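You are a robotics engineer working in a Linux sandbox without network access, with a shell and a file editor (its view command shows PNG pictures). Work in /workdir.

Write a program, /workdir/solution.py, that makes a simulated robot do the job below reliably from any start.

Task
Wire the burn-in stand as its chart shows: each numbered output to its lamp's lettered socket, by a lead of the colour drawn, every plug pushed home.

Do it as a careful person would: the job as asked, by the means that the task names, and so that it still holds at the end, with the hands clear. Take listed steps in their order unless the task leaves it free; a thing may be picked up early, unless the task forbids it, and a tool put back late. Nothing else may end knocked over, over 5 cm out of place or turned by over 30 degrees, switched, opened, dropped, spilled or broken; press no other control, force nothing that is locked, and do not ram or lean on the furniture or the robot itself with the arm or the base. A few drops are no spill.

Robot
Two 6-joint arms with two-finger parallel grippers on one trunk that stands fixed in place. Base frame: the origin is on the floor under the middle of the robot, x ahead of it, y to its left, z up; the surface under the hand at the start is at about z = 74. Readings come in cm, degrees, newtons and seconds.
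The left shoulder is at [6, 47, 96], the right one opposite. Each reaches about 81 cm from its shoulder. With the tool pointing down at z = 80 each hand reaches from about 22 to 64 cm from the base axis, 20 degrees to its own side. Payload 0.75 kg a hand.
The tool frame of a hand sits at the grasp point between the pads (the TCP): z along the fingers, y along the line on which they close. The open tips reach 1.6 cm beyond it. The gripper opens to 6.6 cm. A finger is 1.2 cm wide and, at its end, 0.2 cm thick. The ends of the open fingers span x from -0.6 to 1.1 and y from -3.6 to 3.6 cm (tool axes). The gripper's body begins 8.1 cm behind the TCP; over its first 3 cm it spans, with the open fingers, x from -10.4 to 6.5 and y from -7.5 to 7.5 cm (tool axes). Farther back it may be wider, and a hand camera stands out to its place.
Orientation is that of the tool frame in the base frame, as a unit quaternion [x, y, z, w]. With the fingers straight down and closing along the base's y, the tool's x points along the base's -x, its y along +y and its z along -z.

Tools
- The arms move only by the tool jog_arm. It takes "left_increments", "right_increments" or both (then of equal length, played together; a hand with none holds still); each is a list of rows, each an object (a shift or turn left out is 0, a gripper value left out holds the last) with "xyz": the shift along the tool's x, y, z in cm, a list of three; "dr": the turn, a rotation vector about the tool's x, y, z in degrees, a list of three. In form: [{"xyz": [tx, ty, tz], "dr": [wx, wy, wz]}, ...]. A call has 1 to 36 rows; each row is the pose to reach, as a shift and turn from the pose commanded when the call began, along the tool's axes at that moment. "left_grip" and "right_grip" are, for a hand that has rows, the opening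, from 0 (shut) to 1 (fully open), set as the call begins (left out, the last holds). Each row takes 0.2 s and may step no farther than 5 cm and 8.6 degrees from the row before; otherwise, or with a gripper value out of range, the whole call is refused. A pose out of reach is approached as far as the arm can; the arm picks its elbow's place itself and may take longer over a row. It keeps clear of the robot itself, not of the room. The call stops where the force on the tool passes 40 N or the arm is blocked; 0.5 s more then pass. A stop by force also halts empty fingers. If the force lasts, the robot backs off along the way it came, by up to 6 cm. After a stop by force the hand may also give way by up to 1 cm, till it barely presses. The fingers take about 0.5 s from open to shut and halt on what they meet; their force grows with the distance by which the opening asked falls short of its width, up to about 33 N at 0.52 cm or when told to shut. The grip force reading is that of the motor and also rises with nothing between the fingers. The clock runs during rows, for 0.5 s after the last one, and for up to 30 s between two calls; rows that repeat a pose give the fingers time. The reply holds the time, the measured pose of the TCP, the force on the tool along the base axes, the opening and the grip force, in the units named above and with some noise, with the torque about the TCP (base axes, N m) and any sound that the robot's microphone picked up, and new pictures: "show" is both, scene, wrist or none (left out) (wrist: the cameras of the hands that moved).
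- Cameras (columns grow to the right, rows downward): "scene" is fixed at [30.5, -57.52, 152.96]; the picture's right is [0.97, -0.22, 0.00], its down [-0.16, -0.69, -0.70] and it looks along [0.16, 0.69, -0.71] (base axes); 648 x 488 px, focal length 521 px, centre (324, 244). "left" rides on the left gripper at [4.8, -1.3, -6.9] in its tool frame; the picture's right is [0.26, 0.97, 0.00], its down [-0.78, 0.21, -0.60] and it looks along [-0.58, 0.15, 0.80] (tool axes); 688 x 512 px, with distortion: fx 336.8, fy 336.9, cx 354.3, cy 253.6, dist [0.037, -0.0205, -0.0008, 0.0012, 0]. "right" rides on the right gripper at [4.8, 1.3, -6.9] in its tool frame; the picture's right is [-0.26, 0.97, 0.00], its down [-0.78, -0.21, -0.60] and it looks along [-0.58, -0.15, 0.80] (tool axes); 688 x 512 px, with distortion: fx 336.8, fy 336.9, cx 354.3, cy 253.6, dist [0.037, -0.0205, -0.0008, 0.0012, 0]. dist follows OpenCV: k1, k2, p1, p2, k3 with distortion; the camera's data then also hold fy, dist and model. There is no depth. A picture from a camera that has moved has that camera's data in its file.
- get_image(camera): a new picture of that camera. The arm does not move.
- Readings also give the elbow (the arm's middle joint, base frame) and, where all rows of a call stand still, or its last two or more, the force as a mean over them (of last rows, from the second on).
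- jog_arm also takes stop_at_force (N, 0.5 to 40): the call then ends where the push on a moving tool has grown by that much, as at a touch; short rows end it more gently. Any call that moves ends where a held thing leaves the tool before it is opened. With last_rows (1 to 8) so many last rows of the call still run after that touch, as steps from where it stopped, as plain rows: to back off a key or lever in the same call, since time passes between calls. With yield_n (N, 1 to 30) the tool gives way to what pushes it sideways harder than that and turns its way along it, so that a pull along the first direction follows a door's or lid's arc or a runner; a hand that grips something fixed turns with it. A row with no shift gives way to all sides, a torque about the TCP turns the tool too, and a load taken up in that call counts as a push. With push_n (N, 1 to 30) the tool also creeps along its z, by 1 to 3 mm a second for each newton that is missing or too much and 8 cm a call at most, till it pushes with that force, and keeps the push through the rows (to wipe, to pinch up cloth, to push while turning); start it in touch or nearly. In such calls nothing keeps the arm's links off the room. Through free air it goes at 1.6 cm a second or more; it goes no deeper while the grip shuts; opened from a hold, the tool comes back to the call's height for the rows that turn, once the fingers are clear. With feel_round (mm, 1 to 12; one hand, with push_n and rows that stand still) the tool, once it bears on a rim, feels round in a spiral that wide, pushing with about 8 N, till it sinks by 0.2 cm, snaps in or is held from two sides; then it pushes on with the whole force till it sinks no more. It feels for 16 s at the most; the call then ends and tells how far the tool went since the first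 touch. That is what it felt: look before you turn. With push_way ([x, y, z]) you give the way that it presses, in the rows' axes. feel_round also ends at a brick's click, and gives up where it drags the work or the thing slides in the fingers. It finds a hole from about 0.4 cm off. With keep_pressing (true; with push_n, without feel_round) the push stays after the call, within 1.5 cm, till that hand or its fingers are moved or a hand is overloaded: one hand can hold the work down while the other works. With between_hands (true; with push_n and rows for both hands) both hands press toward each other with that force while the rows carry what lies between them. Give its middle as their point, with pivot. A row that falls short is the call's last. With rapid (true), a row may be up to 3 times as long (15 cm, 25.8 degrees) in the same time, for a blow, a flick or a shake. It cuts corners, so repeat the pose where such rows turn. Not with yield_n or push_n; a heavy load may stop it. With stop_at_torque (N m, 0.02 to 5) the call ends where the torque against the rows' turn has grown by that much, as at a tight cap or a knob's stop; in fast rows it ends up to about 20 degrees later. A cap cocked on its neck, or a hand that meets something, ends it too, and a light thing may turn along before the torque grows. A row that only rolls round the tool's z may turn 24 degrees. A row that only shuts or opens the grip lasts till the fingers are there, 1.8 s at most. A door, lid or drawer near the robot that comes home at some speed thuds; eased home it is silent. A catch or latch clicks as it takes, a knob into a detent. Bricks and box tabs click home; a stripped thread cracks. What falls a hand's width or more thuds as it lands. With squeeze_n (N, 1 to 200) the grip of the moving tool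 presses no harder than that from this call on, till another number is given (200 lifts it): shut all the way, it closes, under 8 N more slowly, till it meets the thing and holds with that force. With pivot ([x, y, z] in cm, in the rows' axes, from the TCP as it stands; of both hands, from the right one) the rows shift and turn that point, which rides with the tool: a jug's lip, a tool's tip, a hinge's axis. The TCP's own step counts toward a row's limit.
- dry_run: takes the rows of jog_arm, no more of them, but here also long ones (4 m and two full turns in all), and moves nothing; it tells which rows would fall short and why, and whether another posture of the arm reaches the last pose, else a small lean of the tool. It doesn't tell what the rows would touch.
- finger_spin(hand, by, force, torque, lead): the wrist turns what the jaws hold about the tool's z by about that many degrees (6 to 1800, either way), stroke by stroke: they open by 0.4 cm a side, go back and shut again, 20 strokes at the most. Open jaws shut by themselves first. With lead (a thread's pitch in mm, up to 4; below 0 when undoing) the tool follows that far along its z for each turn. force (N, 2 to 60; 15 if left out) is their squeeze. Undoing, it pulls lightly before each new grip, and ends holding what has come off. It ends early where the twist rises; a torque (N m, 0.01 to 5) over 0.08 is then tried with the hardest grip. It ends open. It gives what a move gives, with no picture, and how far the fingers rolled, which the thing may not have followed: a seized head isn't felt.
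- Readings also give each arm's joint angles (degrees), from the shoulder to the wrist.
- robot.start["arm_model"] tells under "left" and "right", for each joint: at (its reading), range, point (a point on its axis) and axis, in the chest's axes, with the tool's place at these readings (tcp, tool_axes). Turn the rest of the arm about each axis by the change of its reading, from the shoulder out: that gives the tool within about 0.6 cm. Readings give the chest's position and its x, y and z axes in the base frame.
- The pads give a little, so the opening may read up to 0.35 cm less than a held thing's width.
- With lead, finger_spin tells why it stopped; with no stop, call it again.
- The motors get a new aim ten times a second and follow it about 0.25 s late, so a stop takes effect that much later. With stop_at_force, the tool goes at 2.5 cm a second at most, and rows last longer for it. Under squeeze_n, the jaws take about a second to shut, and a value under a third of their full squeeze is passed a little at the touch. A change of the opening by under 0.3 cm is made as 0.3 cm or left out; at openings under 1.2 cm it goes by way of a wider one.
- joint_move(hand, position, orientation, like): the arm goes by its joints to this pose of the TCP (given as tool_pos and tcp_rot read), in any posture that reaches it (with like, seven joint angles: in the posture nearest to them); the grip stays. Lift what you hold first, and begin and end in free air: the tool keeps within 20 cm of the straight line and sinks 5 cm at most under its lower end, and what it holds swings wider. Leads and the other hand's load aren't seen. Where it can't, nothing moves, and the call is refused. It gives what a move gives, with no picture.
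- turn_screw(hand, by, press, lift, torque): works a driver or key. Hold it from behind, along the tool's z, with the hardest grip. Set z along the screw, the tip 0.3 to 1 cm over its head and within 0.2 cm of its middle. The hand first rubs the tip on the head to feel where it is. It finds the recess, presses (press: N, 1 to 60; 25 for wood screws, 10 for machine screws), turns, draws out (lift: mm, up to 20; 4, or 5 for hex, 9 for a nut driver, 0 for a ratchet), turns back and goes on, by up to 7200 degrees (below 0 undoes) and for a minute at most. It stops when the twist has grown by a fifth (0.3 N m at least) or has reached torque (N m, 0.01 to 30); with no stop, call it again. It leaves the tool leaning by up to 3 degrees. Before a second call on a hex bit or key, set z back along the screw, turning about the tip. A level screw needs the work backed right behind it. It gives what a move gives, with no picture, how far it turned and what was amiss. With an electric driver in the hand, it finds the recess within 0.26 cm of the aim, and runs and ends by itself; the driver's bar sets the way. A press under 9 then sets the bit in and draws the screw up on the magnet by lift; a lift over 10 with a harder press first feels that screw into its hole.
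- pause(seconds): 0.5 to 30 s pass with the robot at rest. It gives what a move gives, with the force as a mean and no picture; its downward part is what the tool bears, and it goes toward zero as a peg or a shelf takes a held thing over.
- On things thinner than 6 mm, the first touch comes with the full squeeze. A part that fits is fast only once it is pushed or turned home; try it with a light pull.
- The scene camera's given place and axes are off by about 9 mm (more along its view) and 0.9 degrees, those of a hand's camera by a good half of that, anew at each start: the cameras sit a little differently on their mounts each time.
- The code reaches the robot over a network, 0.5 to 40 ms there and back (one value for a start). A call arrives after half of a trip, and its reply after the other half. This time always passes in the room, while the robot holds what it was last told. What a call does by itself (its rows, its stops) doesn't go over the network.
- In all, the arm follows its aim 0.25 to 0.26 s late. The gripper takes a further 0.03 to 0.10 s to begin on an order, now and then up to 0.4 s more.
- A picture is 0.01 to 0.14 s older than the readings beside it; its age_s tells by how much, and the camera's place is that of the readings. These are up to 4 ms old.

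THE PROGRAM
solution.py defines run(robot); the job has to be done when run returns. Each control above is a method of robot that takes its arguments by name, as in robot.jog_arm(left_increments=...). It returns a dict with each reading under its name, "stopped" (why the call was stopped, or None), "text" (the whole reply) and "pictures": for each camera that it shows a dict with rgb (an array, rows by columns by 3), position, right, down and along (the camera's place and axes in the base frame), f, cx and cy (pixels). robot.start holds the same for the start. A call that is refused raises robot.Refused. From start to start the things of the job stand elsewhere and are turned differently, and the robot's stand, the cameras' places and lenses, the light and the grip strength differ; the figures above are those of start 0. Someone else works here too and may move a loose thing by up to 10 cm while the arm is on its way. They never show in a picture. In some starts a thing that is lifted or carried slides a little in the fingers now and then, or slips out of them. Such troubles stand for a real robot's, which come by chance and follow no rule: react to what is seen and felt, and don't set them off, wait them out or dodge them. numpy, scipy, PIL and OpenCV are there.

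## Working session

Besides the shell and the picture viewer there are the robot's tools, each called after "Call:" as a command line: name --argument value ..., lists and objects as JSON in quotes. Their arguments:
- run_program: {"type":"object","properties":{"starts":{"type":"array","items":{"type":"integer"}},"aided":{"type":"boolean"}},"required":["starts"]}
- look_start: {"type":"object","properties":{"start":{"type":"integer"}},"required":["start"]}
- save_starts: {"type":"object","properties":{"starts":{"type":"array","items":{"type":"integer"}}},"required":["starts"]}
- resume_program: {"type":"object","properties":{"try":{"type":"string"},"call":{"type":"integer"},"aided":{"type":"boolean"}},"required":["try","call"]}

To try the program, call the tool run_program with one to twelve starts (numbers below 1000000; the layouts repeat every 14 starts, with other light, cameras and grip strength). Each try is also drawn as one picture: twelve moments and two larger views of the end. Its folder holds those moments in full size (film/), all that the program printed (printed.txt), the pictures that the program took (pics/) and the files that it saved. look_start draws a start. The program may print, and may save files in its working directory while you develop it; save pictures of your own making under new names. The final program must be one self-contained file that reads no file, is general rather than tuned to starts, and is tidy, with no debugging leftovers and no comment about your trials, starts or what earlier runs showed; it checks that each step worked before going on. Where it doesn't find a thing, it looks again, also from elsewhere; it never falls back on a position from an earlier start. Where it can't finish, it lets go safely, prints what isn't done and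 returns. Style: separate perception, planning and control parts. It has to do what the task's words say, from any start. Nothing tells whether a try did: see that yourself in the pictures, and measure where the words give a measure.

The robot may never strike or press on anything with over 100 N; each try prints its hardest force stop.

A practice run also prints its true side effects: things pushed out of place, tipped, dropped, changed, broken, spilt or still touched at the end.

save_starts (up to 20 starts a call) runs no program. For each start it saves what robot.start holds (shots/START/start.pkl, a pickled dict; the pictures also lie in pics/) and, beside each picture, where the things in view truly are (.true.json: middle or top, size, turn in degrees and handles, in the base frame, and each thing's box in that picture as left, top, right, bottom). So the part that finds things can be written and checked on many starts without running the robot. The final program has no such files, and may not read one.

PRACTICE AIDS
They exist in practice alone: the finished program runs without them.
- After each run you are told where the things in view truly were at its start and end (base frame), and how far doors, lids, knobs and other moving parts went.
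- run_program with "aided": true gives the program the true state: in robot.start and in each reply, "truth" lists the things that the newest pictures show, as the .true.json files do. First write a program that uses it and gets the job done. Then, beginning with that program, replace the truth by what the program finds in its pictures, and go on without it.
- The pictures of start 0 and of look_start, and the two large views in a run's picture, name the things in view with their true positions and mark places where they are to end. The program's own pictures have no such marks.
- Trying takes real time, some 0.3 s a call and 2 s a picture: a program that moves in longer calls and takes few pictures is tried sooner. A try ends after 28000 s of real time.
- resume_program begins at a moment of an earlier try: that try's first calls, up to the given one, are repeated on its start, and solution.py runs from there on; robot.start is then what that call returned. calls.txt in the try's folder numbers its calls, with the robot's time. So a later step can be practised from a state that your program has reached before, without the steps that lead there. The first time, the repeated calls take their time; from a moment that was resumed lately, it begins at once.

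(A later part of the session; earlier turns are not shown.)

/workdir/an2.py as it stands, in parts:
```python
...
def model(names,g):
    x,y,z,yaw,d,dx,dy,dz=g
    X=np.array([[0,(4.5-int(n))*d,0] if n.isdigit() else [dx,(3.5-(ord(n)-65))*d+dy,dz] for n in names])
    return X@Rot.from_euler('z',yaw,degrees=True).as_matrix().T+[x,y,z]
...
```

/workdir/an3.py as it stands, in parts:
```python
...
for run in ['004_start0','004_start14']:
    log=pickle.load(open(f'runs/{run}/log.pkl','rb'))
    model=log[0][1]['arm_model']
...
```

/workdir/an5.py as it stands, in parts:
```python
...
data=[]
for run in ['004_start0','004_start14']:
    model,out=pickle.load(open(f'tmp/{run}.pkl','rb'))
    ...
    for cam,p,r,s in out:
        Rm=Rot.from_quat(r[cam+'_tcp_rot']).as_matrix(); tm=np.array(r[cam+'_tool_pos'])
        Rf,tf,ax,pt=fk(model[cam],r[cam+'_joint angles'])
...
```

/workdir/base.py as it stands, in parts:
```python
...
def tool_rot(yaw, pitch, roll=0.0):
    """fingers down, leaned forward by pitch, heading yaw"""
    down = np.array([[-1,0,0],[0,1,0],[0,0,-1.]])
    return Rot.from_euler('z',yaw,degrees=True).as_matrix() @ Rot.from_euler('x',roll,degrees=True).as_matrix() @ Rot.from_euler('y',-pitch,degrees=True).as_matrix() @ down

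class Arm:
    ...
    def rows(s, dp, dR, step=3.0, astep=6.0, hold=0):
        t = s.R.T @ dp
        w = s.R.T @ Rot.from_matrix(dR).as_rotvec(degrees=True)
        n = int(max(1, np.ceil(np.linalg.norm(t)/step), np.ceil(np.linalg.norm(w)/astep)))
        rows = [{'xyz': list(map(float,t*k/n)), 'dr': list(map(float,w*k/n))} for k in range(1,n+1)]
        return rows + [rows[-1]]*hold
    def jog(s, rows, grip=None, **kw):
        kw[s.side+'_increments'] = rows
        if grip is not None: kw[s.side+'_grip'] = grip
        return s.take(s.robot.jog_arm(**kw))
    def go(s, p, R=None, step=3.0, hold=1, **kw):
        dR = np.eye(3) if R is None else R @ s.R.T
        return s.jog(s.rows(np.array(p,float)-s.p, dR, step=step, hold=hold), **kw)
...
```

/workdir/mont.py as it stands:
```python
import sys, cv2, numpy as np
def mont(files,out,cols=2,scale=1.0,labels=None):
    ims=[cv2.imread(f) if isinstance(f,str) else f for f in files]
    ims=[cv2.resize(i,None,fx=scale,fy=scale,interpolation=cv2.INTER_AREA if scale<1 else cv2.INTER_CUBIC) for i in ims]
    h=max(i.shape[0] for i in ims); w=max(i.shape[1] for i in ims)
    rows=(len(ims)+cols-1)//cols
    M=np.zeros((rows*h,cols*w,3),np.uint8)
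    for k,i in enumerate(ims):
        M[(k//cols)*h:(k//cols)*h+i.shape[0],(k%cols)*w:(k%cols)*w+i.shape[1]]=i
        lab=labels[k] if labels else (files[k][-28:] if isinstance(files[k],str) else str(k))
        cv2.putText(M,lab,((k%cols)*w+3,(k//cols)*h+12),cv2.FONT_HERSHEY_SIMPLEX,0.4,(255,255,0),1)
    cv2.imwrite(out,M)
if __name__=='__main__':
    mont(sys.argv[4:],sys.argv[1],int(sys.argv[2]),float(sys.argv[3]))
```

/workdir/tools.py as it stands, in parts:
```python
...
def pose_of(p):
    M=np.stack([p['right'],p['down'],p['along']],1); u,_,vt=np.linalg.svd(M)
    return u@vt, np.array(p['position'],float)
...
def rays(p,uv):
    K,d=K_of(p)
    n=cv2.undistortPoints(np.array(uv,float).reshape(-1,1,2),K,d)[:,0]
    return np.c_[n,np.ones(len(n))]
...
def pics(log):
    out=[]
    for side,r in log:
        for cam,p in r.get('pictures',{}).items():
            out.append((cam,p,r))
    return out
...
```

View /workdir/tmp/m1.png

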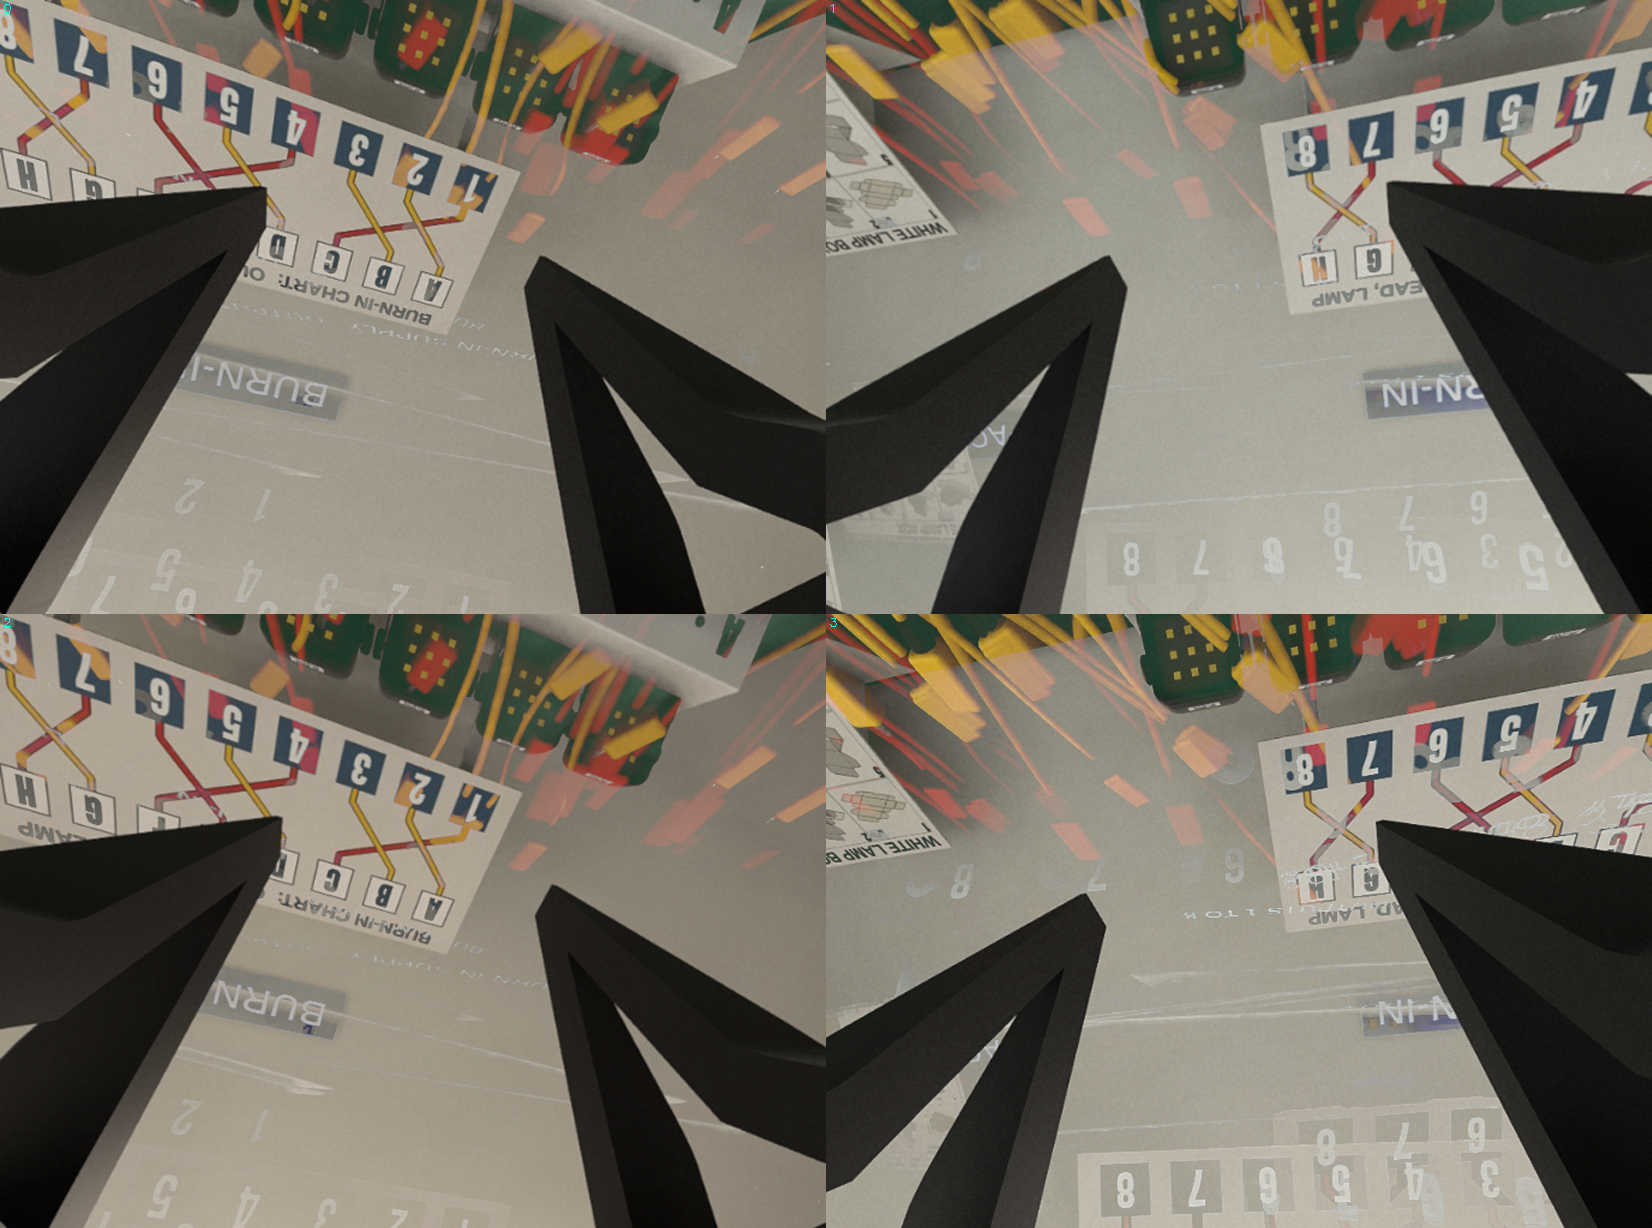

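```bash
cd /workdir; cat > an6.py <<'E'
from tools import *
from scipy.ndimage import map_coordinates
import glob
cal={('004_start0','left'):[0.22,0.54,-0.09,-0.15,0.42,-0.26],('004_start0','right'):[-0.2,-0.11,-0.25,0.06,0.27,-0.35],('004_start14','left'):[0.36,0.11,0.03,0.38,0.76,-0.22],('004_start14','right'):[-0.18,0.3,0.53,0.47,0.21,-0.16]}
# rough corners in the montage: for -y finger (picture left) and +y finger: outer pt, A, B, inner pt
rough={('004_start0','left'):[[(60,206),(264,187),(265,222),(100,500)],[(700,357),(541,256),(524,288),(570,540)]],
('004_start0','right'):[[(900,370),(1110,256),(1127,288),(1080,530)],[(1600,199),(1387,183),(1390,220),(1540,490)]],
('004_start14','left'):[[(60,843),(279,817),(280,850),(110,1135)],[(700,988),(552,885),(535,916),(578,1160)]],
('004_start14','right'):[[(900,1003),(1087,893),(1106,926),(1060,1150)],[(1600,860),(1376,822),(1379,860),(1520,1120)]]}
def edge(g,a,b,n=25,w=5):
    a,b=np.array(a),np.array(b); d=(b-a)/np.linalg.norm(b-a); nn=np.array([-d[1],d[0]])
    s=np.arange(-w,w+.01,.25); out=[]
    for t in np.linspace(.15,.85,n):
        c=a+(b-a)*t; P=c+s[:,None]*nn
        v=map_coordinates(g,[P[:,1],P[:,0]],order=1); gr=np.abs(np.gradient(v)); k=gr.argmax()
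        m=slice(max(k-5,0),k+6); out.append(c+nn*(s[m]*gr[m]**2).sum()/(gr[m]**2).sum())
    return np.array(out)
obs=[]
for n,(key,w) in enumerate(cal.items()):
    run,side=key
    log=pickle.load(open(f'runs/{run}/log.pkl','rb'))
    P=[x for x in pics(log[2:]) if x[0]==side]
    g=np.max([p['rgb'] for c,p,r in P[5:13]],0).mean(2)
    p,r=P[5][1:]
    Rm=Rot.from_quat(r[side+'_tcp_rot']).as_matrix(); tm=np.array(r[side+'_tool_pos'])
    R,t=pose_of(p); Rc=Rm.T@R@Rot.from_rotvec(w[3:],degrees=True).as_matrix(); tc=Rm.T@(t-tm)+w[:3]
    for f,sg in enumerate((-1,1)):
        c=(np.array(rough[key][f])-[(n%2)*826,(n//2)*614]+.5)/1.2-.5
        Ls=[]
        for k in range(3):
            E=edge(g,c[k],c[k+1]); Ls.append(rays(p,E))
            l=np.linalg.svd(Ls[-1])[2][2]
            Ls[-1]=l; 
        A=np.cross(Ls[0],Ls[1]); B=np.cross(Ls[1],Ls[2]); A/=A[2]; B/=B[2]
        wd=r[side+'_width']
        out=[]
        for Q in (A,B):
            d=Rc@Q; out.append(tc+d*(1.6-tc[2])/d[2])
        print(key,sg,wd,out)
        obs.append((n,sg,wd,Rc,tc,A,B,Ls))
def res(v):
    o=[]
    for n,sg,wd,Rc,tc,A,B,Ls in obs:
        e=v[10+6*n:16+6*n]
        Qz=Rot.from_rotvec([0,0,v[34+n]],degrees=True).as_matrix()
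        R=Qz@Rot.from_rotvec(e[3:],degrees=True).as_matrix()@Rc; t=Qz@(tc+e[:3])
        a=np.array([v[0],sg*(wd/2+v[1]),v[2]]); b=np.array([v[3],sg*(wd/2+v[4]),v[5]])
        for X,Q in ((a,A),(b,B)):
            x=(X-t)@R; o+=list((x[:2]/x[2]-Q[:2])*337/0.3)
        for X,l in ((a+[v[6],sg*v[7],-3],Ls[0]),(b+[v[8],sg*v[9],-3],Ls[2])):
            x=(X-t)@R; o.append(x@l/x[2]/np.hypot(*l[:2])*337/0.3)
    return np.r_[o,v[10:34]/np.tile([.1,.1,.1,.2,.2,.2],4),v[34:]/2,(v[2]-v[5])/.02,v[6:10]/5]
s=least_squares(res,np.r_[.6,0,1.6,-.6,0,1.6,0,1,0,0,np.zeros(28)])
print(s.x[:10].round(3).tolist(),s.x[10:34].reshape(4,6),s.x[34:],s.fun[:48]*.3,sep='\n')
E
python3 an6.py
```

```text
('004_start0', 'left') -1 6.59 [array([ 0.95, -3.11,  1.6 ]), array([-0.17, -3.13,  1.6 ])]
('004_start0', 'left') 1 6.59 [array([0.96, 3.38, 1.6 ]), array([-0.08,  3.38,  1.6 ])]
('004_start0', 'right') -1 6.59 [array([ 0.76, -3.44,  1.6 ]), array([-0.28, -3.41,  1.6 ])]
('004_start0', 'right') 1 6.59 [array([0.94, 3.23, 1.6 ]), array([-0.14,  3.25,  1.6 ])]
('004_start14', 'left') -1 6.59 [array([ 1.02, -3.12,  1.6 ]), array([-0.16, -3.1 ,  1.6 ])]
('004_start14', 'left') 1 6.59 [array([1.12, 3.3 , 1.6 ]), array([-0.03,  3.29,  1.6 ])]
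('004_start14', 'right') -1 6.56 [array([ 0.85, -3.46,  1.6 ]), array([-0.21, -3.46,  1.6 ])]
('004_start14', 'right') 1 6.56 [array([1.03, 3.15, 1.6 ]), array([-0.23,  3.12,  1.6 ])]
[-0.802, 1.446, 5.433, -2.395, 1.423, 5.378, 0.653, 0.944, -0.793, 0.189]
[[ 0.01 -0.39 -0.2   0.34  0.24  0.14]
 [-0.08  0.5   0.1  -0.63 -0.   -0.15]
 [ 0.17 -0.28 -0.23  1.42 -0.2   0.09]
 [-0.08  0.73  0.33 -0.58  0.16 -0.24]]
[0.2  1.32 0.68 0.73]
[-0.62 -0.59  0.77 -0.47  0.79 -0.28  0.15 -0.72 -0.56  1.25  0.23  0.15 -0.39 -1.39  0.92  1.5   0.18 -0.12 -0.06 -1.1  -0.19  0.71 -0.4   0.   -0.89 -0.35 -0.29 -3.15
 -1.79 -0.79 -1.7   2.52 -0.31  1.26  3.37 -0.52 -0.36 -1.13  0.84  1.18 -0.05 -0.48 -0.49  2.32  0.53 -2.62  0.33 -0.44]
```

```bash
mkdir -p /workdir/src; cd /workdir; cat > src/a_geom.py <<'E'
"""Wires the burn-in stand as its chart shows.

Units are cm, degrees and newtons; poses are 4 x 4 matrices in the base frame.
The file has five parts: geometry, perception, planning, control and the job.
"""
import itertools

import cv2
import numpy as np
from scipy import ndimage
from scipy.optimize import least_squares
from scipy.spatial.transform import Rotation

SIDES = {"left": 1, "right": -1}

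# The stand, in its own frame: x into the sockets, y to the left, z up, origin amid the outputs.
COLUMNS = 8
COLUMN_PITCH = 9.0
ROW_STEP = np.array([6.0, 0.0, 5.8])
OUTPUT_HEIGHT = 2.8
SOCKET_BORE = 0.7

# Corners of a finger's end in the tool frame, y counted from the inner face.
FINGER_CORNERS = np.array([[0.95, -0.03, 1.6], [-0.17, -0.03, 1.6]])
FULL_OPENING = 6.6


# ---------------------------------------------------------------- geometry

def unit(v):
    v = np.asarray(v, float)
    return v / np.linalg.norm(v, axis=-1, keepdims=True)


def turn(rotvec):
    """Rotation matrix of a rotation vector in degrees."""
    return cv2.Rodrigues(np.radians(np.asarray(rotvec, float)))[0]


def rotvec(matrix):
    return Rotation.from_matrix(matrix[:3, :3]).as_rotvec(degrees=True)


def pose(rotation=np.eye(3), position=(0, 0, 0)):
    frame = np.eye(4)
    frame[:3, :3], frame[:3, 3] = rotation, position
    return frame


def inverse(frame):
    return pose(frame[:3, :3].T, -frame[:3, :3].T @ frame[:3, 3])


def apply(frame, points):
    return np.asarray(points, float) @ frame[:3, :3].T + frame[:3, 3]


def shifted(frame, shift):
    return pose(frame[:3, :3], frame[:3, 3] + shift)


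def difference(target, frame):
    """Shift and turn (base axes) that take frame to target."""
    return np.r_[target[:3, 3] - frame[:3, 3], rotvec(target[:3, :3] @ frame[:3, :3].T)]


def moved(frame, step):
    return pose(turn(step[3:]) @ frame[:3, :3], frame[:3, 3] + step[:3])


def orthonormal(matrix):
    u, _, vt = np.linalg.svd(matrix)
    return u @ vt


def wrap(angle):
    return (angle + 180.0) % 360.0 - 180.0


def heading_of(direction):
    return np.degrees(np.arctan2(direction[1], direction[0]))


def hand_rotation(heading, lean):
    """Fingers down, then leaned forward by lean and turned to the heading."""
    return turn([0, 0, heading]) @ turn([0, -lean, 0]) @ np.diag([-1.0, 1.0, -1.0])


def socket_point(row, column):
    """Mouth of a socket in the stand's frame; row 0 holds the outputs, row 1 the lamps' sockets."""
    return row * ROW_STEP + np.array([0.0, ((COLUMNS - 1) / 2 - column) * COLUMN_PITCH, 0.0])


class Chain:
    """Forward and inverse kinematics of one arm."""

    def __init__(self, model, chest):
        self.used = [j for j, axis in enumerate(model["axis"]) if np.any(axis)]
        self.at = np.array(model["at"], float)[self.used]
        self.limits = np.array(model["range"], float)[self.used]
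        self.axes = unit(np.array(model["axis"])[self.used]) @ chest[:3, :3].T
        self.points = apply(chest, np.array(model["point"])[self.used])
        self.tool = chest @ pose(orthonormal(np.array(model["tool_axes"]).T), model["tcp"])

    def forward(self, angles):
        """The tool's pose, and each joint's axis and a point on it."""
        rotation, shift = np.eye(3), np.zeros(3)
        axes, points = np.empty((6, 3)), np.empty((6, 3))
        for j in range(6):
            axes[j], points[j] = rotation @ self.axes[j], rotation @ self.points[j] + shift
            rotation = rotation @ turn(self.axes[j] * (angles[j] - self.at[j]))
            shift = points[j] - rotation @ self.points[j]
        return pose(rotation, shift) @ self.tool, axes, points

    def jacobian(self, angles):
        tool, axes, points = self.forward(angles)
        return tool, np.vstack([np.radians(np.cross(axes, tool[:3, 3] - points)).T, axes.T])

    def solve(self, target, seed):
        """Joint angles near seed that reach the target, or None."""
        angles = np.array(seed, float)
        for _ in range(60):
            tool, jacobian = self.jacobian(angles)
            error = difference(target, tool)
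            if np.abs(error).max() < 2e-3:
                return angles
            step = np.linalg.solve(jacobian.T @ jacobian + 1e-6 * np.eye(6), jacobian.T @ error)
            angles += step * min(1.0, 20.0 / np.abs(step).max())
        return None

    def margin(self, angles):
        """Degrees left to the nearest joint limit."""
        return min((angles - self.limits[:, 0]).min(), (self.limits[:, 1] - angles).min())


class Camera:
    """One picture with its lens and its pose (x right, y down, z along)."""

    def __init__(self, picture):
        self.rgb = np.asarray(picture["rgb"])
        self.matrix = np.array([[picture["f"], 0, picture["cx"]],
                                [0, picture.get("fy", picture["f"]), picture["cy"]], [0, 0, 1.0]])
        self.distortion = np.array(picture.get("dist", np.zeros(5)), float)
        axes = np.column_stack([picture["right"], picture["down"], picture["along"]])
        self.read_pose = pose(orthonormal(axes), picture["position"])
        self.pose = self.read_pose

    def pixels(self, local):
        """Pixels of points in the camera's frame; points out of the lens's field give NaN."""
        depth = np.where(local[..., 2] > 0.5, local[..., 2], np.nan)
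        x, y = local[..., 0] / depth, local[..., 1] / depth
        k1, k2, p1, p2, k3 = self.distortion
        r2 = x * x + y * y
        gain = np.where(r2 < 2.4, 1 + r2 * (k1 + r2 * (k2 + r2 * k3)), np.nan)
        u = x * gain + 2 * p1 * x * y + p2 * (r2 + 2 * x * x)
        v = y * gain + p1 * (r2 + 2 * y * y) + 2 * p2 * x * y
        return np.stack([u * self.matrix[0, 0] + self.matrix[0, 2],
                         v * self.matrix[1, 1] + self.matrix[1, 2]], -1)

    def project(self, points):
        return self.pixels(apply(inverse(self.pose), points))

    def local_rays(self, pixels):
        flat = cv2.undistortPoints(np.array(pixels, float).reshape(-1, 1, 2), self.matrix, self.distortion)
        return np.column_stack([flat[:, 0], np.ones(len(flat))])

    def rays(self, pixels):
        return self.local_rays(pixels) @ self.pose[:3, :3].T

    def sample(self, image, points, outside=0):
        """Values of an image of this camera at a grid of points in space."""
        at = np.nan_to_num(self.project(points), nan=-9.0).astype(np.float32)
        return cv2.remap(image, at[..., 0], at[..., 1], cv2.INTER_LINEAR, borderValue=outside)
E
cat > src/dev.py <<'E'


import pickle, time
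class Rec:
    """records all calls"""
    def __init__(s, robot):
        s._r=robot; s.start=robot.start; s.Refused=robot.Refused; s.log=[('start',{},robot.start)]; s.t0=time.time()
    def __getattr__(s, name):
        f=getattr(s._r,name)
        def call(**kw):
            r=f(**kw); s.log.append((name,kw,r)); return r
        return call
    def save(s):
        out=[]
        for n,kw,r in s.log:
            r=dict(r)
            out.append((n,kw,r))
        pickle.dump(out,open('log.pkl','wb'))
E
cat > exp3.py <<'E'
def run(robot):
    robot=Rec(robot)
    log=[]
    rng=np.random.default_rng(2)
    L=Arm(robot,'left',log); R=Arm(robot,'right',log)
    R.go([30,-25,102],tool_rot(0,30)); L.go([36,22,100],tool_rot(0,35))
    # side view of the left gripper by the right camera
    L.go([38,22,95],tool_rot(0,35),grip=0.2)
    R.go([36,-8,100],tool_rot(45,45)); R.go([36,-6,97],tool_rot(85,55),show='both')
    R.go([36,-2,94],tool_rot(85,55),show='wrist')
    R.go([36,-8,100],tool_rot(45,45)); R.go([30,-25,102],tool_rot(0,30))
    for A,sg in ((L,1),(R,-1)):
        for k in range(6):
            p=np.array([rng.uniform(36,44),sg*rng.uniform(2,26),rng.uniform(86,90)])
            A.go(p,tool_rot(0,35),hold=k%3)
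            for j in range(6):
                d=rng.normal(size=3)*[0.3,1.0][j%2]
                A.jog(A.rows(d,Rot.from_rotvec(rng.normal(size=3)*1.5,degrees=True).as_matrix(),hold=k%3))
        A.go([30,35*sg,100],tool_rot(0,30))
    robot.save()
E
cat base.py src/dev.py exp3.py > solution.py
```

```text
(no output)
```

Call:
run_program --starts '[8]'

```text
start 8: the program ran to its end; ended at 106 s after 94 calls; force stops 0; side effects: none; picture: runs/005_start8/film.png
truly, at the start (base frame, cm): red lead middle [29.5, -3.1, 74.3]; red plug middle [36.9, 2.8, 74.6], turned -65.0 degrees; red plug middle [38.8, -1.3, 74.6], turned -65.0 degrees; yellow lead middle [36.6, 8.2, 74.3]; yellow plug middle [44.3, 13.8, 74.6], turned -68.0 degrees; yellow plug middle [46.0, 9.5, 74.6], turned -68.0 degrees; yellow lead middle [27.4, -40.5, 74.4]; yellow plug middle [35.5, -35.7, 74.6], turned -70.0 degrees; yellow plug middle [36.3, -38.1, 74.6], turned -62.0 degrees; red lead middle [34.9, 22.2, 74.3]; red plug middle [44.0, 25.1, 74.6], turned -86.0 degrees; red plug middle [44.3, 20.5, 74.6], turned -86.0 degrees; yellow lead middle [32.2, -9.3, 74.3]; yellow plug middle [41.3, -6.5, 74.6], turned -87.0 degrees; yellow plug middle [41.5, -11.1, 74.6], turned -87.0 degrees; red lead middle [36.9, -18.6, 74.3]
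truly, at the end (base frame, cm): red lead middle [29.5, -3.1, 74.3]; red plug middle [36.9, 2.8, 74.6], turned -65.0 degrees; red plug middle [38.8, -1.3, 74.6], turned -65.0 degrees; yellow lead middle [36.6, 8.2, 74.3]; yellow plug middle [44.3, 13.8, 74.6], turned -68.0 degrees; yellow plug middle [46.0, 9.5, 74.6], turned -68.0 degrees; yellow plug middle [35.5, -35.7, 74.6], turned -70.0 degrees; yellow plug middle [36.3, -38.1, 74.6], turned -62.0 degrees; red lead middle [34.9, 22.2, 74.3]; red plug middle [44.0, 25.1, 74.6], turned -86.0 degrees; red plug middle [44.3, 20.5, 74.6], turned -86.0 degrees; yellow lead middle [32.2, -9.3, 74.3]; yellow plug middle [41.3, -6.5, 74.6], turned -87.0 degrees; yellow plug middle [41.5, -11.1, 74.6], turned -87.0 degrees; red lead middle [36.9, -18.6, 74.3]; red plug middle [46.3, -17.3, 74.6], turned -97.0 degrees
```

```bash
cd /workdir; python3 mont.py tmp/m1.png 2 1.3 $(ls runs/005_start8/pics/*right.png | tail -2)
cat > an7.py <<'E'
import sys,pickle; sys.path.insert(0,'src')
from a_geom import *
np.set_printoptions(precision=2,suppress=True,linewidth=170)
log=pickle.load(open('runs/005_start8/log.pkl','rb'))
st=log[0][2]
for side in SIDES:
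    ch=Chain(st['arm_model'][side],pose(np.eye(3),[0,0,96]))
    rd=lambda r:pose(Rotation.from_quat(r[side+'_tcp_rot']).as_matrix(),r[side+'_tool_pos'])
    qq=lambda r:np.array(r[side+'_joint angles'])[ch.used]
    C=rd(st); qp=qq(st); cp=qp
    rows=[]
    for n,kw,r in log[1:]:
        if side+'_increments' not in kw: continue
        l=kw[side+'_increments'][-1]
        C=C@pose(turn(l['dr']),l['xyz'])
        q=qq(r); c=ch.solve(C,q)
        if c is None: print('none'); continue
        rows.append((c-cp,q-qp,c-q)); qp=q; cp=c
    for a,b,e in rows[-22:-1]: print('dcmd',a,'dq',b,'e',e)
    print()
E
python3 an7.py
```

```text
dcmd [-3.71 -4.28  1.7   5.57 -3.54 -4.13] dq [-3.7 -2.5  1.5  5.3 -3.5 -3.7] e [ 0.21 -1.24  0.86 -0.24 -0.47  0.24]
dcmd [-0.04  0.13 -0.62  1.68  0.82 -2.79] dq [-0.1 -0.1  0.   1.8  0.  -2.5] e [ 0.26 -1.01  0.23 -0.36  0.35 -0.05]
dcmd [ 0.85  1.56  0.08 -1.   -0.99  3.5 ] dq [ 0.8  0.2  0.  -0.6 -0.3  2.5] e [ 0.31  0.35  0.32 -0.77 -0.34  0.95]
dcmd [-1.32  0.44 -2.45  5.12  0.7  -4.96] dq [-0.7  0.6 -2.1  4.5  0.6 -3.7] e [-0.31  0.19 -0.03 -0.15 -0.24 -0.31]
dcmd [ 0.29  2.93 -3.55 -0.59  1.08  0.63] dq [-0.1  2.9 -3.6 -0.2  1.1 -0.3] e [ 0.08  0.22  0.02 -0.54 -0.26  0.62]
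dcmd [ 1.03  1.28 -1.62 -1.02  3.77  1.39] dq [ 0.7  1.  -1.2 -1.3  3.4  1.7] e [ 0.41  0.5  -0.4  -0.26  0.12  0.3 ]
dcmd [ 1.01 -1.5   4.76 -1.21 -2.94  3.12] dq [ 1.   0.   3.4 -0.7 -2.4  2.6] e [ 0.42 -1.    0.96 -0.76 -0.42  0.83]
dcmd [-6.12 -9.43 10.17 -4.7  -7.42 -1.59] dq [-5.6 -9.2 10.7 -5.2 -7.8 -0.5] e [-0.1  -1.23  0.43 -0.26 -0.04 -0.26]
dcmd [ 1.32  0.89  0.42 -5.38  0.08  6.53] dq [ 1.1  0.   0.7 -5.4  0.   6.1] e [ 0.12 -0.35  0.16 -0.24  0.04  0.16]
dcmd [ 0.29 -0.85 -0.73  1.53  1.13 -3.46] dq [ 0.1 -0.3  0.   1.2  0.7 -2.6] e [ 0.31 -0.9  -0.57  0.09  0.47 -0.7 ]
dcmd [-0.51 -0.05  0.32  0.91 -1.01 -4.18] dq [ 0.  -0.1 -0.1  1.4 -0.3 -4.8] e [-0.2  -0.85 -0.15 -0.4  -0.24 -0.08]
dcmd [ 1.19  0.83 -3.22 -0.78  2.47 -1.6 ] dq [ 0.8  0.  -2.4 -0.9  1.8 -1.1] e [ 0.19 -0.03 -0.97 -0.28  0.43 -0.58]
dcmd [ 0.43  0.44 -1.56 -0.04  2.43 -0.28] dq [ 0.4  0.  -1.6 -0.1  2.7 -0.3] e [ 0.22  0.41 -0.93 -0.21  0.16 -0.56]
dcmd [ 2.33 -2.8   3.64 -1.86  1.22  4.25] dq [ 2.5 -1.3  2.3 -1.6  1.3  3.5] e [ 0.05 -1.09  0.41 -0.47  0.08  0.18]
dcmd [-15.79 -20.44  36.48  -6.12 -21.45   5.51] dq [-15.4 -20.6  36.6  -6.5 -21.8   6.1] e [-0.34 -0.94  0.3  -0.09  0.43 -0.4 ]
dcmd [-0.99  0.34 -1.62  4.68 -1.13 -5.87] dq [-1.2  0.  -0.6  4.3 -1.1 -5.4] e [-0.13 -0.6  -0.72  0.29  0.39 -0.88]
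dcmd [-2.39  3.04  0.23 -5.67 -4.79  7.49] dq [-2.3  1.9 -0.1 -4.8 -4.8  6. ] e [-0.22  0.55 -0.4  -0.59  0.4   0.61]
dcmd [ 0.24  0.48 -0.93  1.95  1.57 -1.95] dq [ 0.   0.6 -0.8  2.1  1.3 -1.2] e [ 0.02  0.43 -0.53 -0.74  0.68 -0.14]
dcmd [ -1.97  -4.27   1.27  12.45   0.58 -11.59] dq [ -1.7  -3.1   0.7  11.5   0.5 -11. ] e [-0.25 -0.74  0.05  0.21  0.76 -0.73]
dcmd [ 0.86 -0.12  0.05 -1.36 -0.35 -0.87] dq [ 0.3  0.   0.  -0.3 -0.1 -1.4] e [ 0.31 -0.87  0.09 -0.85  0.5  -0.2 ]
dcmd [ 0.36  4.28 -6.77  5.76  7.32 -6.2 ] dq [ 0.2  3.1 -6.2  5.6  7.2 -6.8] e [ 0.47  0.32 -0.47 -0.69  0.62  0.4 ]

dcmd [ 10.89  10.54 -15.46   5.38   9.14   2.52] dq [ 11.1  10.2 -14.9   5.    8.9   2.1] e [ 0.12  0.44 -0.71  0.03 -0.04  0.27]
dcmd [-0.02  1.06 -2.73  1.85  2.41 -0.98] dq [-0.1  1.  -2.4  1.6  1.9  0. ] e [ 0.19  0.5  -1.03  0.28  0.47 -0.71]
dcmd [-0.77 -0.93  1.19  0.52 -0.97 -2.77] dq [-0.2  0.  -0.1  0.6 -0.3 -2.7] e [-0.37 -0.43  0.26  0.2  -0.2  -0.78]
dcmd [ 1.44  1.83 -1.58 -0.96  3.26  0.14] dq [ 0.9  1.  -0.5 -0.9  2.9 -0.2] e [ 0.17  0.39 -0.82  0.15  0.17 -0.43]
dcmd [-2.42 -1.51  1.88  2.48 -1.47 -3.45] dq [-1.9 -0.1  0.6  2.4 -1.2 -3.1] e [-0.35 -1.02  0.46  0.23 -0.1  -0.79]
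dcmd [-0.4   0.55 -1.24  1.71  1.82 -1.03] dq [-0.2  0.  -0.1  1.7  1.6 -1.2] e [-0.55 -0.46 -0.68  0.24  0.12 -0.62]
dcmd [ 1.15 -1.98 -0.96  2.37  2.77 -1.28] dq [ 0.2 -1.3 -1.7  3.   3.2 -2.2] e [ 0.39 -1.15  0.06 -0.4  -0.31  0.3 ]
dcmd [ -8.8  -17.19  30.69 -18.74 -20.08  15.2 ] dq [ -8.4 -18.1  30.4 -17.8 -20.2  14. ] e [-0.01 -0.23  0.35 -1.34 -0.19  1.5 ]
dcmd [ 1.73  1.35 -1.72 -0.88  3.29  2.36] dq [ 1.5  0.4 -0.7 -1.9  3.2  3.7] e [ 0.22  0.72 -0.68 -0.32 -0.11  0.17]
dcmd [ 2.82 -0.46 -2.82  8.56  4.93 -7.69] dq [ 2.5  0.1 -2.8  8.3  4.6 -7.6] e [ 0.53  0.16 -0.7  -0.06  0.23  0.08]
dcmd [ 2.08  0.3   1.21 -6.19  1.22  6.75] dq [ 2.   0.   0.1 -5.5  1.3  5.8] e [ 0.61  0.46  0.4  -0.76  0.14  1.03]
dcmd [-3.68 -3.93  4.22 -2.04 -3.18 -0.69] dq [-3.2 -3.1  4.3 -2.5 -3.3  0.1] e [ 0.13 -0.37  0.32 -0.29  0.26  0.24]
dcmd [-0.17 -0.88  2.67 -6.57 -2.55  7.22] dq [ 0.1 -0.7  2.6 -6.4 -2.3  7.1] e [-0.14 -0.55  0.39 -0.47  0.01  0.36]
dcmd [ 0.02  0.86  0.9  -4.2   1.11  3.06] dq [ 0.   0.   0.9 -4.6  0.7  3.2] e [-0.13  0.31  0.39 -0.06  0.42  0.22]
dcmd [ -2.97  10.45 -17.89  20.65   0.8  -21.88] dq [ -3.   10.7 -17.2  20.6   0.8 -21.4] e [-0.09  0.06 -0.3  -0.01  0.41 -0.26]
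dcmd [-0.05  0.43 -1.41  3.99  1.92 -3.46] dq [-0.1  0.3 -1.4  4.4  2.  -4.1] e [-0.04  0.2  -0.3  -0.42  0.33  0.38]
dcmd [-1.28  2.53 -0.94 -1.77 -5.49 -1.59] dq [-1.1  2.6 -0.8 -2.1 -5.3 -0.7] e [-0.22  0.13 -0.44 -0.09  0.14 -0.51]
dcmd [ 1.04  1.11  0.07 -4.    2.02  4.85] dq [ 0.3  1.1 -0.1 -3.7  1.8  3.5] e [ 0.51  0.14 -0.27 -0.38  0.36  0.85]
dcmd [ 0.93 -2.15  5.41 -9.13 -2.78 11.84] dq [ 1.1 -1.2  4.8 -9.5 -2.3 12.6] e [ 0.34 -0.81  0.34 -0.02 -0.12  0.09]
dcmd [-0.03  0.23  0.06  1.78  1.05 -2.01] dq [ 0.   0.   0.2  1.8  0.7 -1.3] e [ 0.31 -0.58  0.2  -0.04  0.23 -0.62]
dcmd [ 1.53  0.07 -1.16  2.59  2.52 -0.62] dq [ 1.5  0.  -0.3  2.3  2.4 -0.9] e [ 0.34 -0.51 -0.66  0.25  0.35 -0.34]
```

View /workdir/tmp/m1.png

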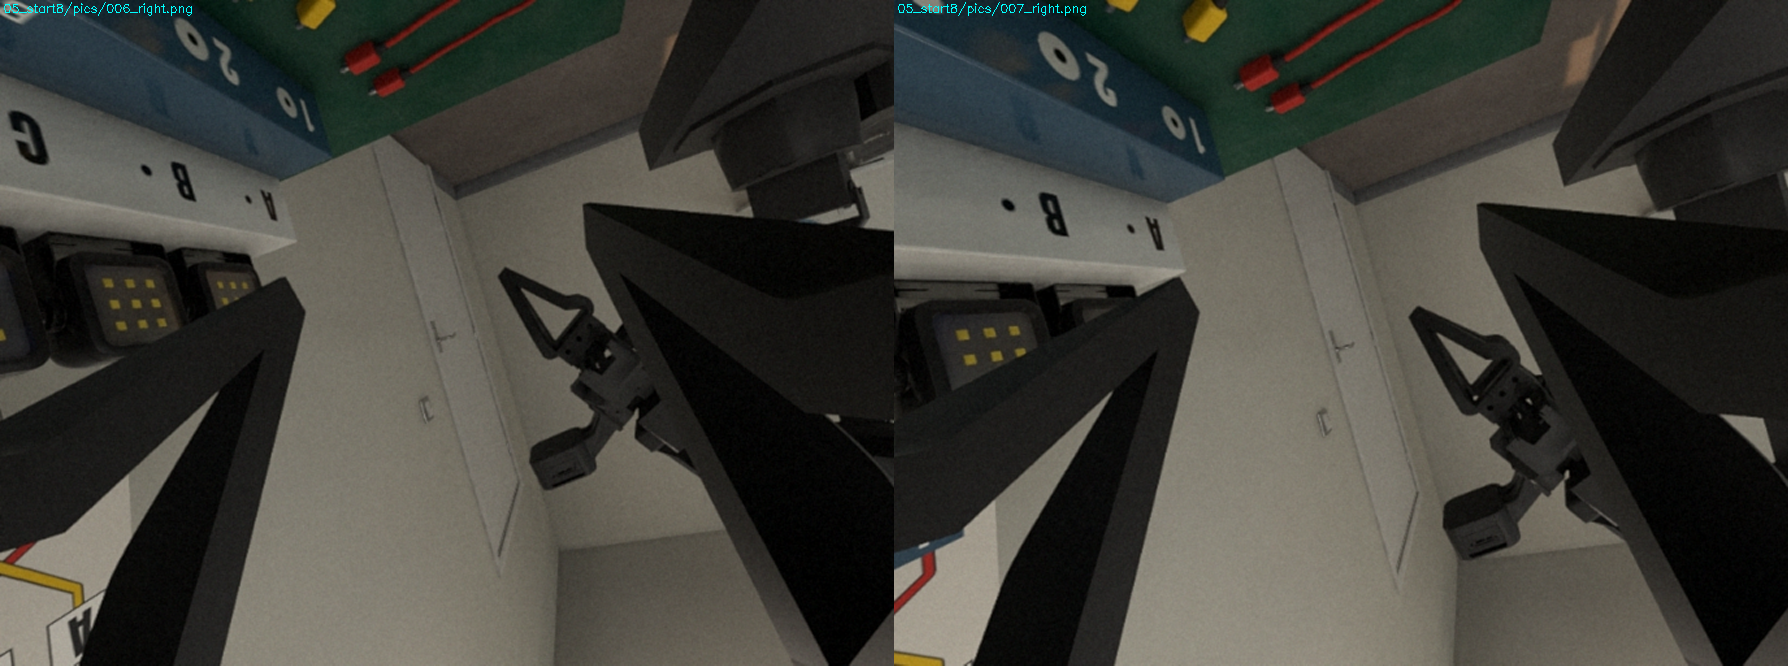

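```bash
cd /workdir; cat > an8.py <<'E'
import sys,pickle; sys.path.insert(0,'src')
from a_geom import *
np.set_printoptions(precision=2,suppress=True,linewidth=170)
log=pickle.load(open('runs/005_start8/log.pkl','rb'))
st=log[0][2]
for side in SIDES:
    ch=Chain(st['arm_model'][side],pose(np.eye(3),[0,0,96]))
    rd=lambda r:pose(Rotation.from_quat(r[side+'_tcp_rot']).as_matrix(),r[side+'_tool_pos'])
    qq=lambda r:np.array(r[side+'_joint angles'])[ch.used]
    C=rd(st); E=[];T=[]
    for n,kw,r in log[1:]:
        if side+'_increments' not in kw: continue
        l=kw[side+'_increments'][-1]
        C=C@pose(turn(l['dr']),l['xyz'])
        q=qq(r); c=ch.solve(C,q)
        t,ax,pt=ch.forward(q)
        tau=np.cross(ax,(t[:3,3]-pt)/100)@r[side+'_wrist_force']+ax@r[side+'_wrist_torque']
        E.append(c-q);T.append(tau)
    E=np.array(E[3:-1]);T=np.array(T[3:-1])
    for j in range(6):
        k,b=np.polyfit(E[:,j],T[:,j],1)
        print(side,j,'k Nm/deg %.3f'%k,'Nm/rad %.1f'%(k*57.3),'corr %.2f'%np.corrcoef(E[:,j],T[:,j])[0,1],'e pct',np.percentile(E[:,j],[5,20,50,80,95]),'tau',np.percentile(T[:,j],[5,50,95]))
print(log[20][2]['text'][-400:])
E
python3 an8.py
```

```text
left 0 k Nm/deg -0.474 Nm/rad -27.2 corr -0.36 e pct [-0.52 -0.25  0.06  0.31  0.41] tau [-0.64  0.03  0.56]
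left 1 k Nm/deg -0.248 Nm/rad -14.2 corr -0.46 e pct [-1.09 -0.88 -0.29  0.35  0.64] tau [-0.35  0.23  0.71]
left 2 k Nm/deg -1.170 Nm/rad -67.1 corr -0.80 e pct [-0.85 -0.57  0.05  0.41  0.76] tau [-1.01  0.12  1.14]
left 3 k Nm/deg 0.146 Nm/rad 8.3 corr 0.35 e pct [-0.85 -0.66 -0.33 -0.13  0.15] tau [-0.18  0.03  0.2 ]
left 4 k Nm/deg 0.349 Nm/rad 20.0 corr 0.23 e pct [-0.42 -0.24  0.11  0.41  0.62] tau [-0.79 -0.14  0.72]
left 5 k Nm/deg -0.032 Nm/rad -1.9 corr -0.48 e pct [-0.88 -0.56 -0.08  0.59  0.85] tau [-0.05  0.01  0.06]
right 0 k Nm/deg -0.142 Nm/rad -8.2 corr -0.14 e pct [-0.54 -0.24  0.14  0.35  0.51] tau [-0.54 -0.01  0.48]
right 1 k Nm/deg -0.446 Nm/rad -25.6 corr -0.51 e pct [-1.21 -0.6   0.12  0.36  0.5 ] tau [-0.62 -0.04  1.04]
right 2 k Nm/deg -1.031 Nm/rad -59.1 corr -0.81 e pct [-0.72 -0.46  0.    0.41  0.93] tau [-0.95  0.48  1.12]
right 3 k Nm/deg 0.114 Nm/rad 6.5 corr 0.42 e pct [-1.24 -0.73 -0.38  0.13  0.37] tau [-0.17  0.02  0.24]
right 4 k Nm/deg 0.366 Nm/rad 21.0 corr 0.34 e pct [-0.61 -0.33 -0.04  0.28  0.45] tau [-0.55  0.07  0.48]
right 5 k Nm/deg -0.029 Nm/rad -1.6 corr -0.59 e pct [-0.69 -0.45  0.27  0.85  1.4 ] tau [-0.04 -0.    0.05]
, 0.964, 0.012, 0.266]
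right_wrist_force: [0.9, 1.8, -0.1]
right_wrist_torque: [-0.01, -0.01, 0.05]
right_width: 6.6
right_grip_force: 0.0
right_joint angles: [58.0, -18.3, 0.0, 121.0, -28.6, 61.8, 68.1]
right_elbow: [4.0, -50.21, 126.4]
left joints allow a turn about the tool's z of: [260.0, -90.0]
chest position: [0.01, 0.01, 95.99]
chest axes: [[1.0, 0.0, 0.0], [0.0, 1.0, 0.0], [0.0, 0.0, 1.0]]
```

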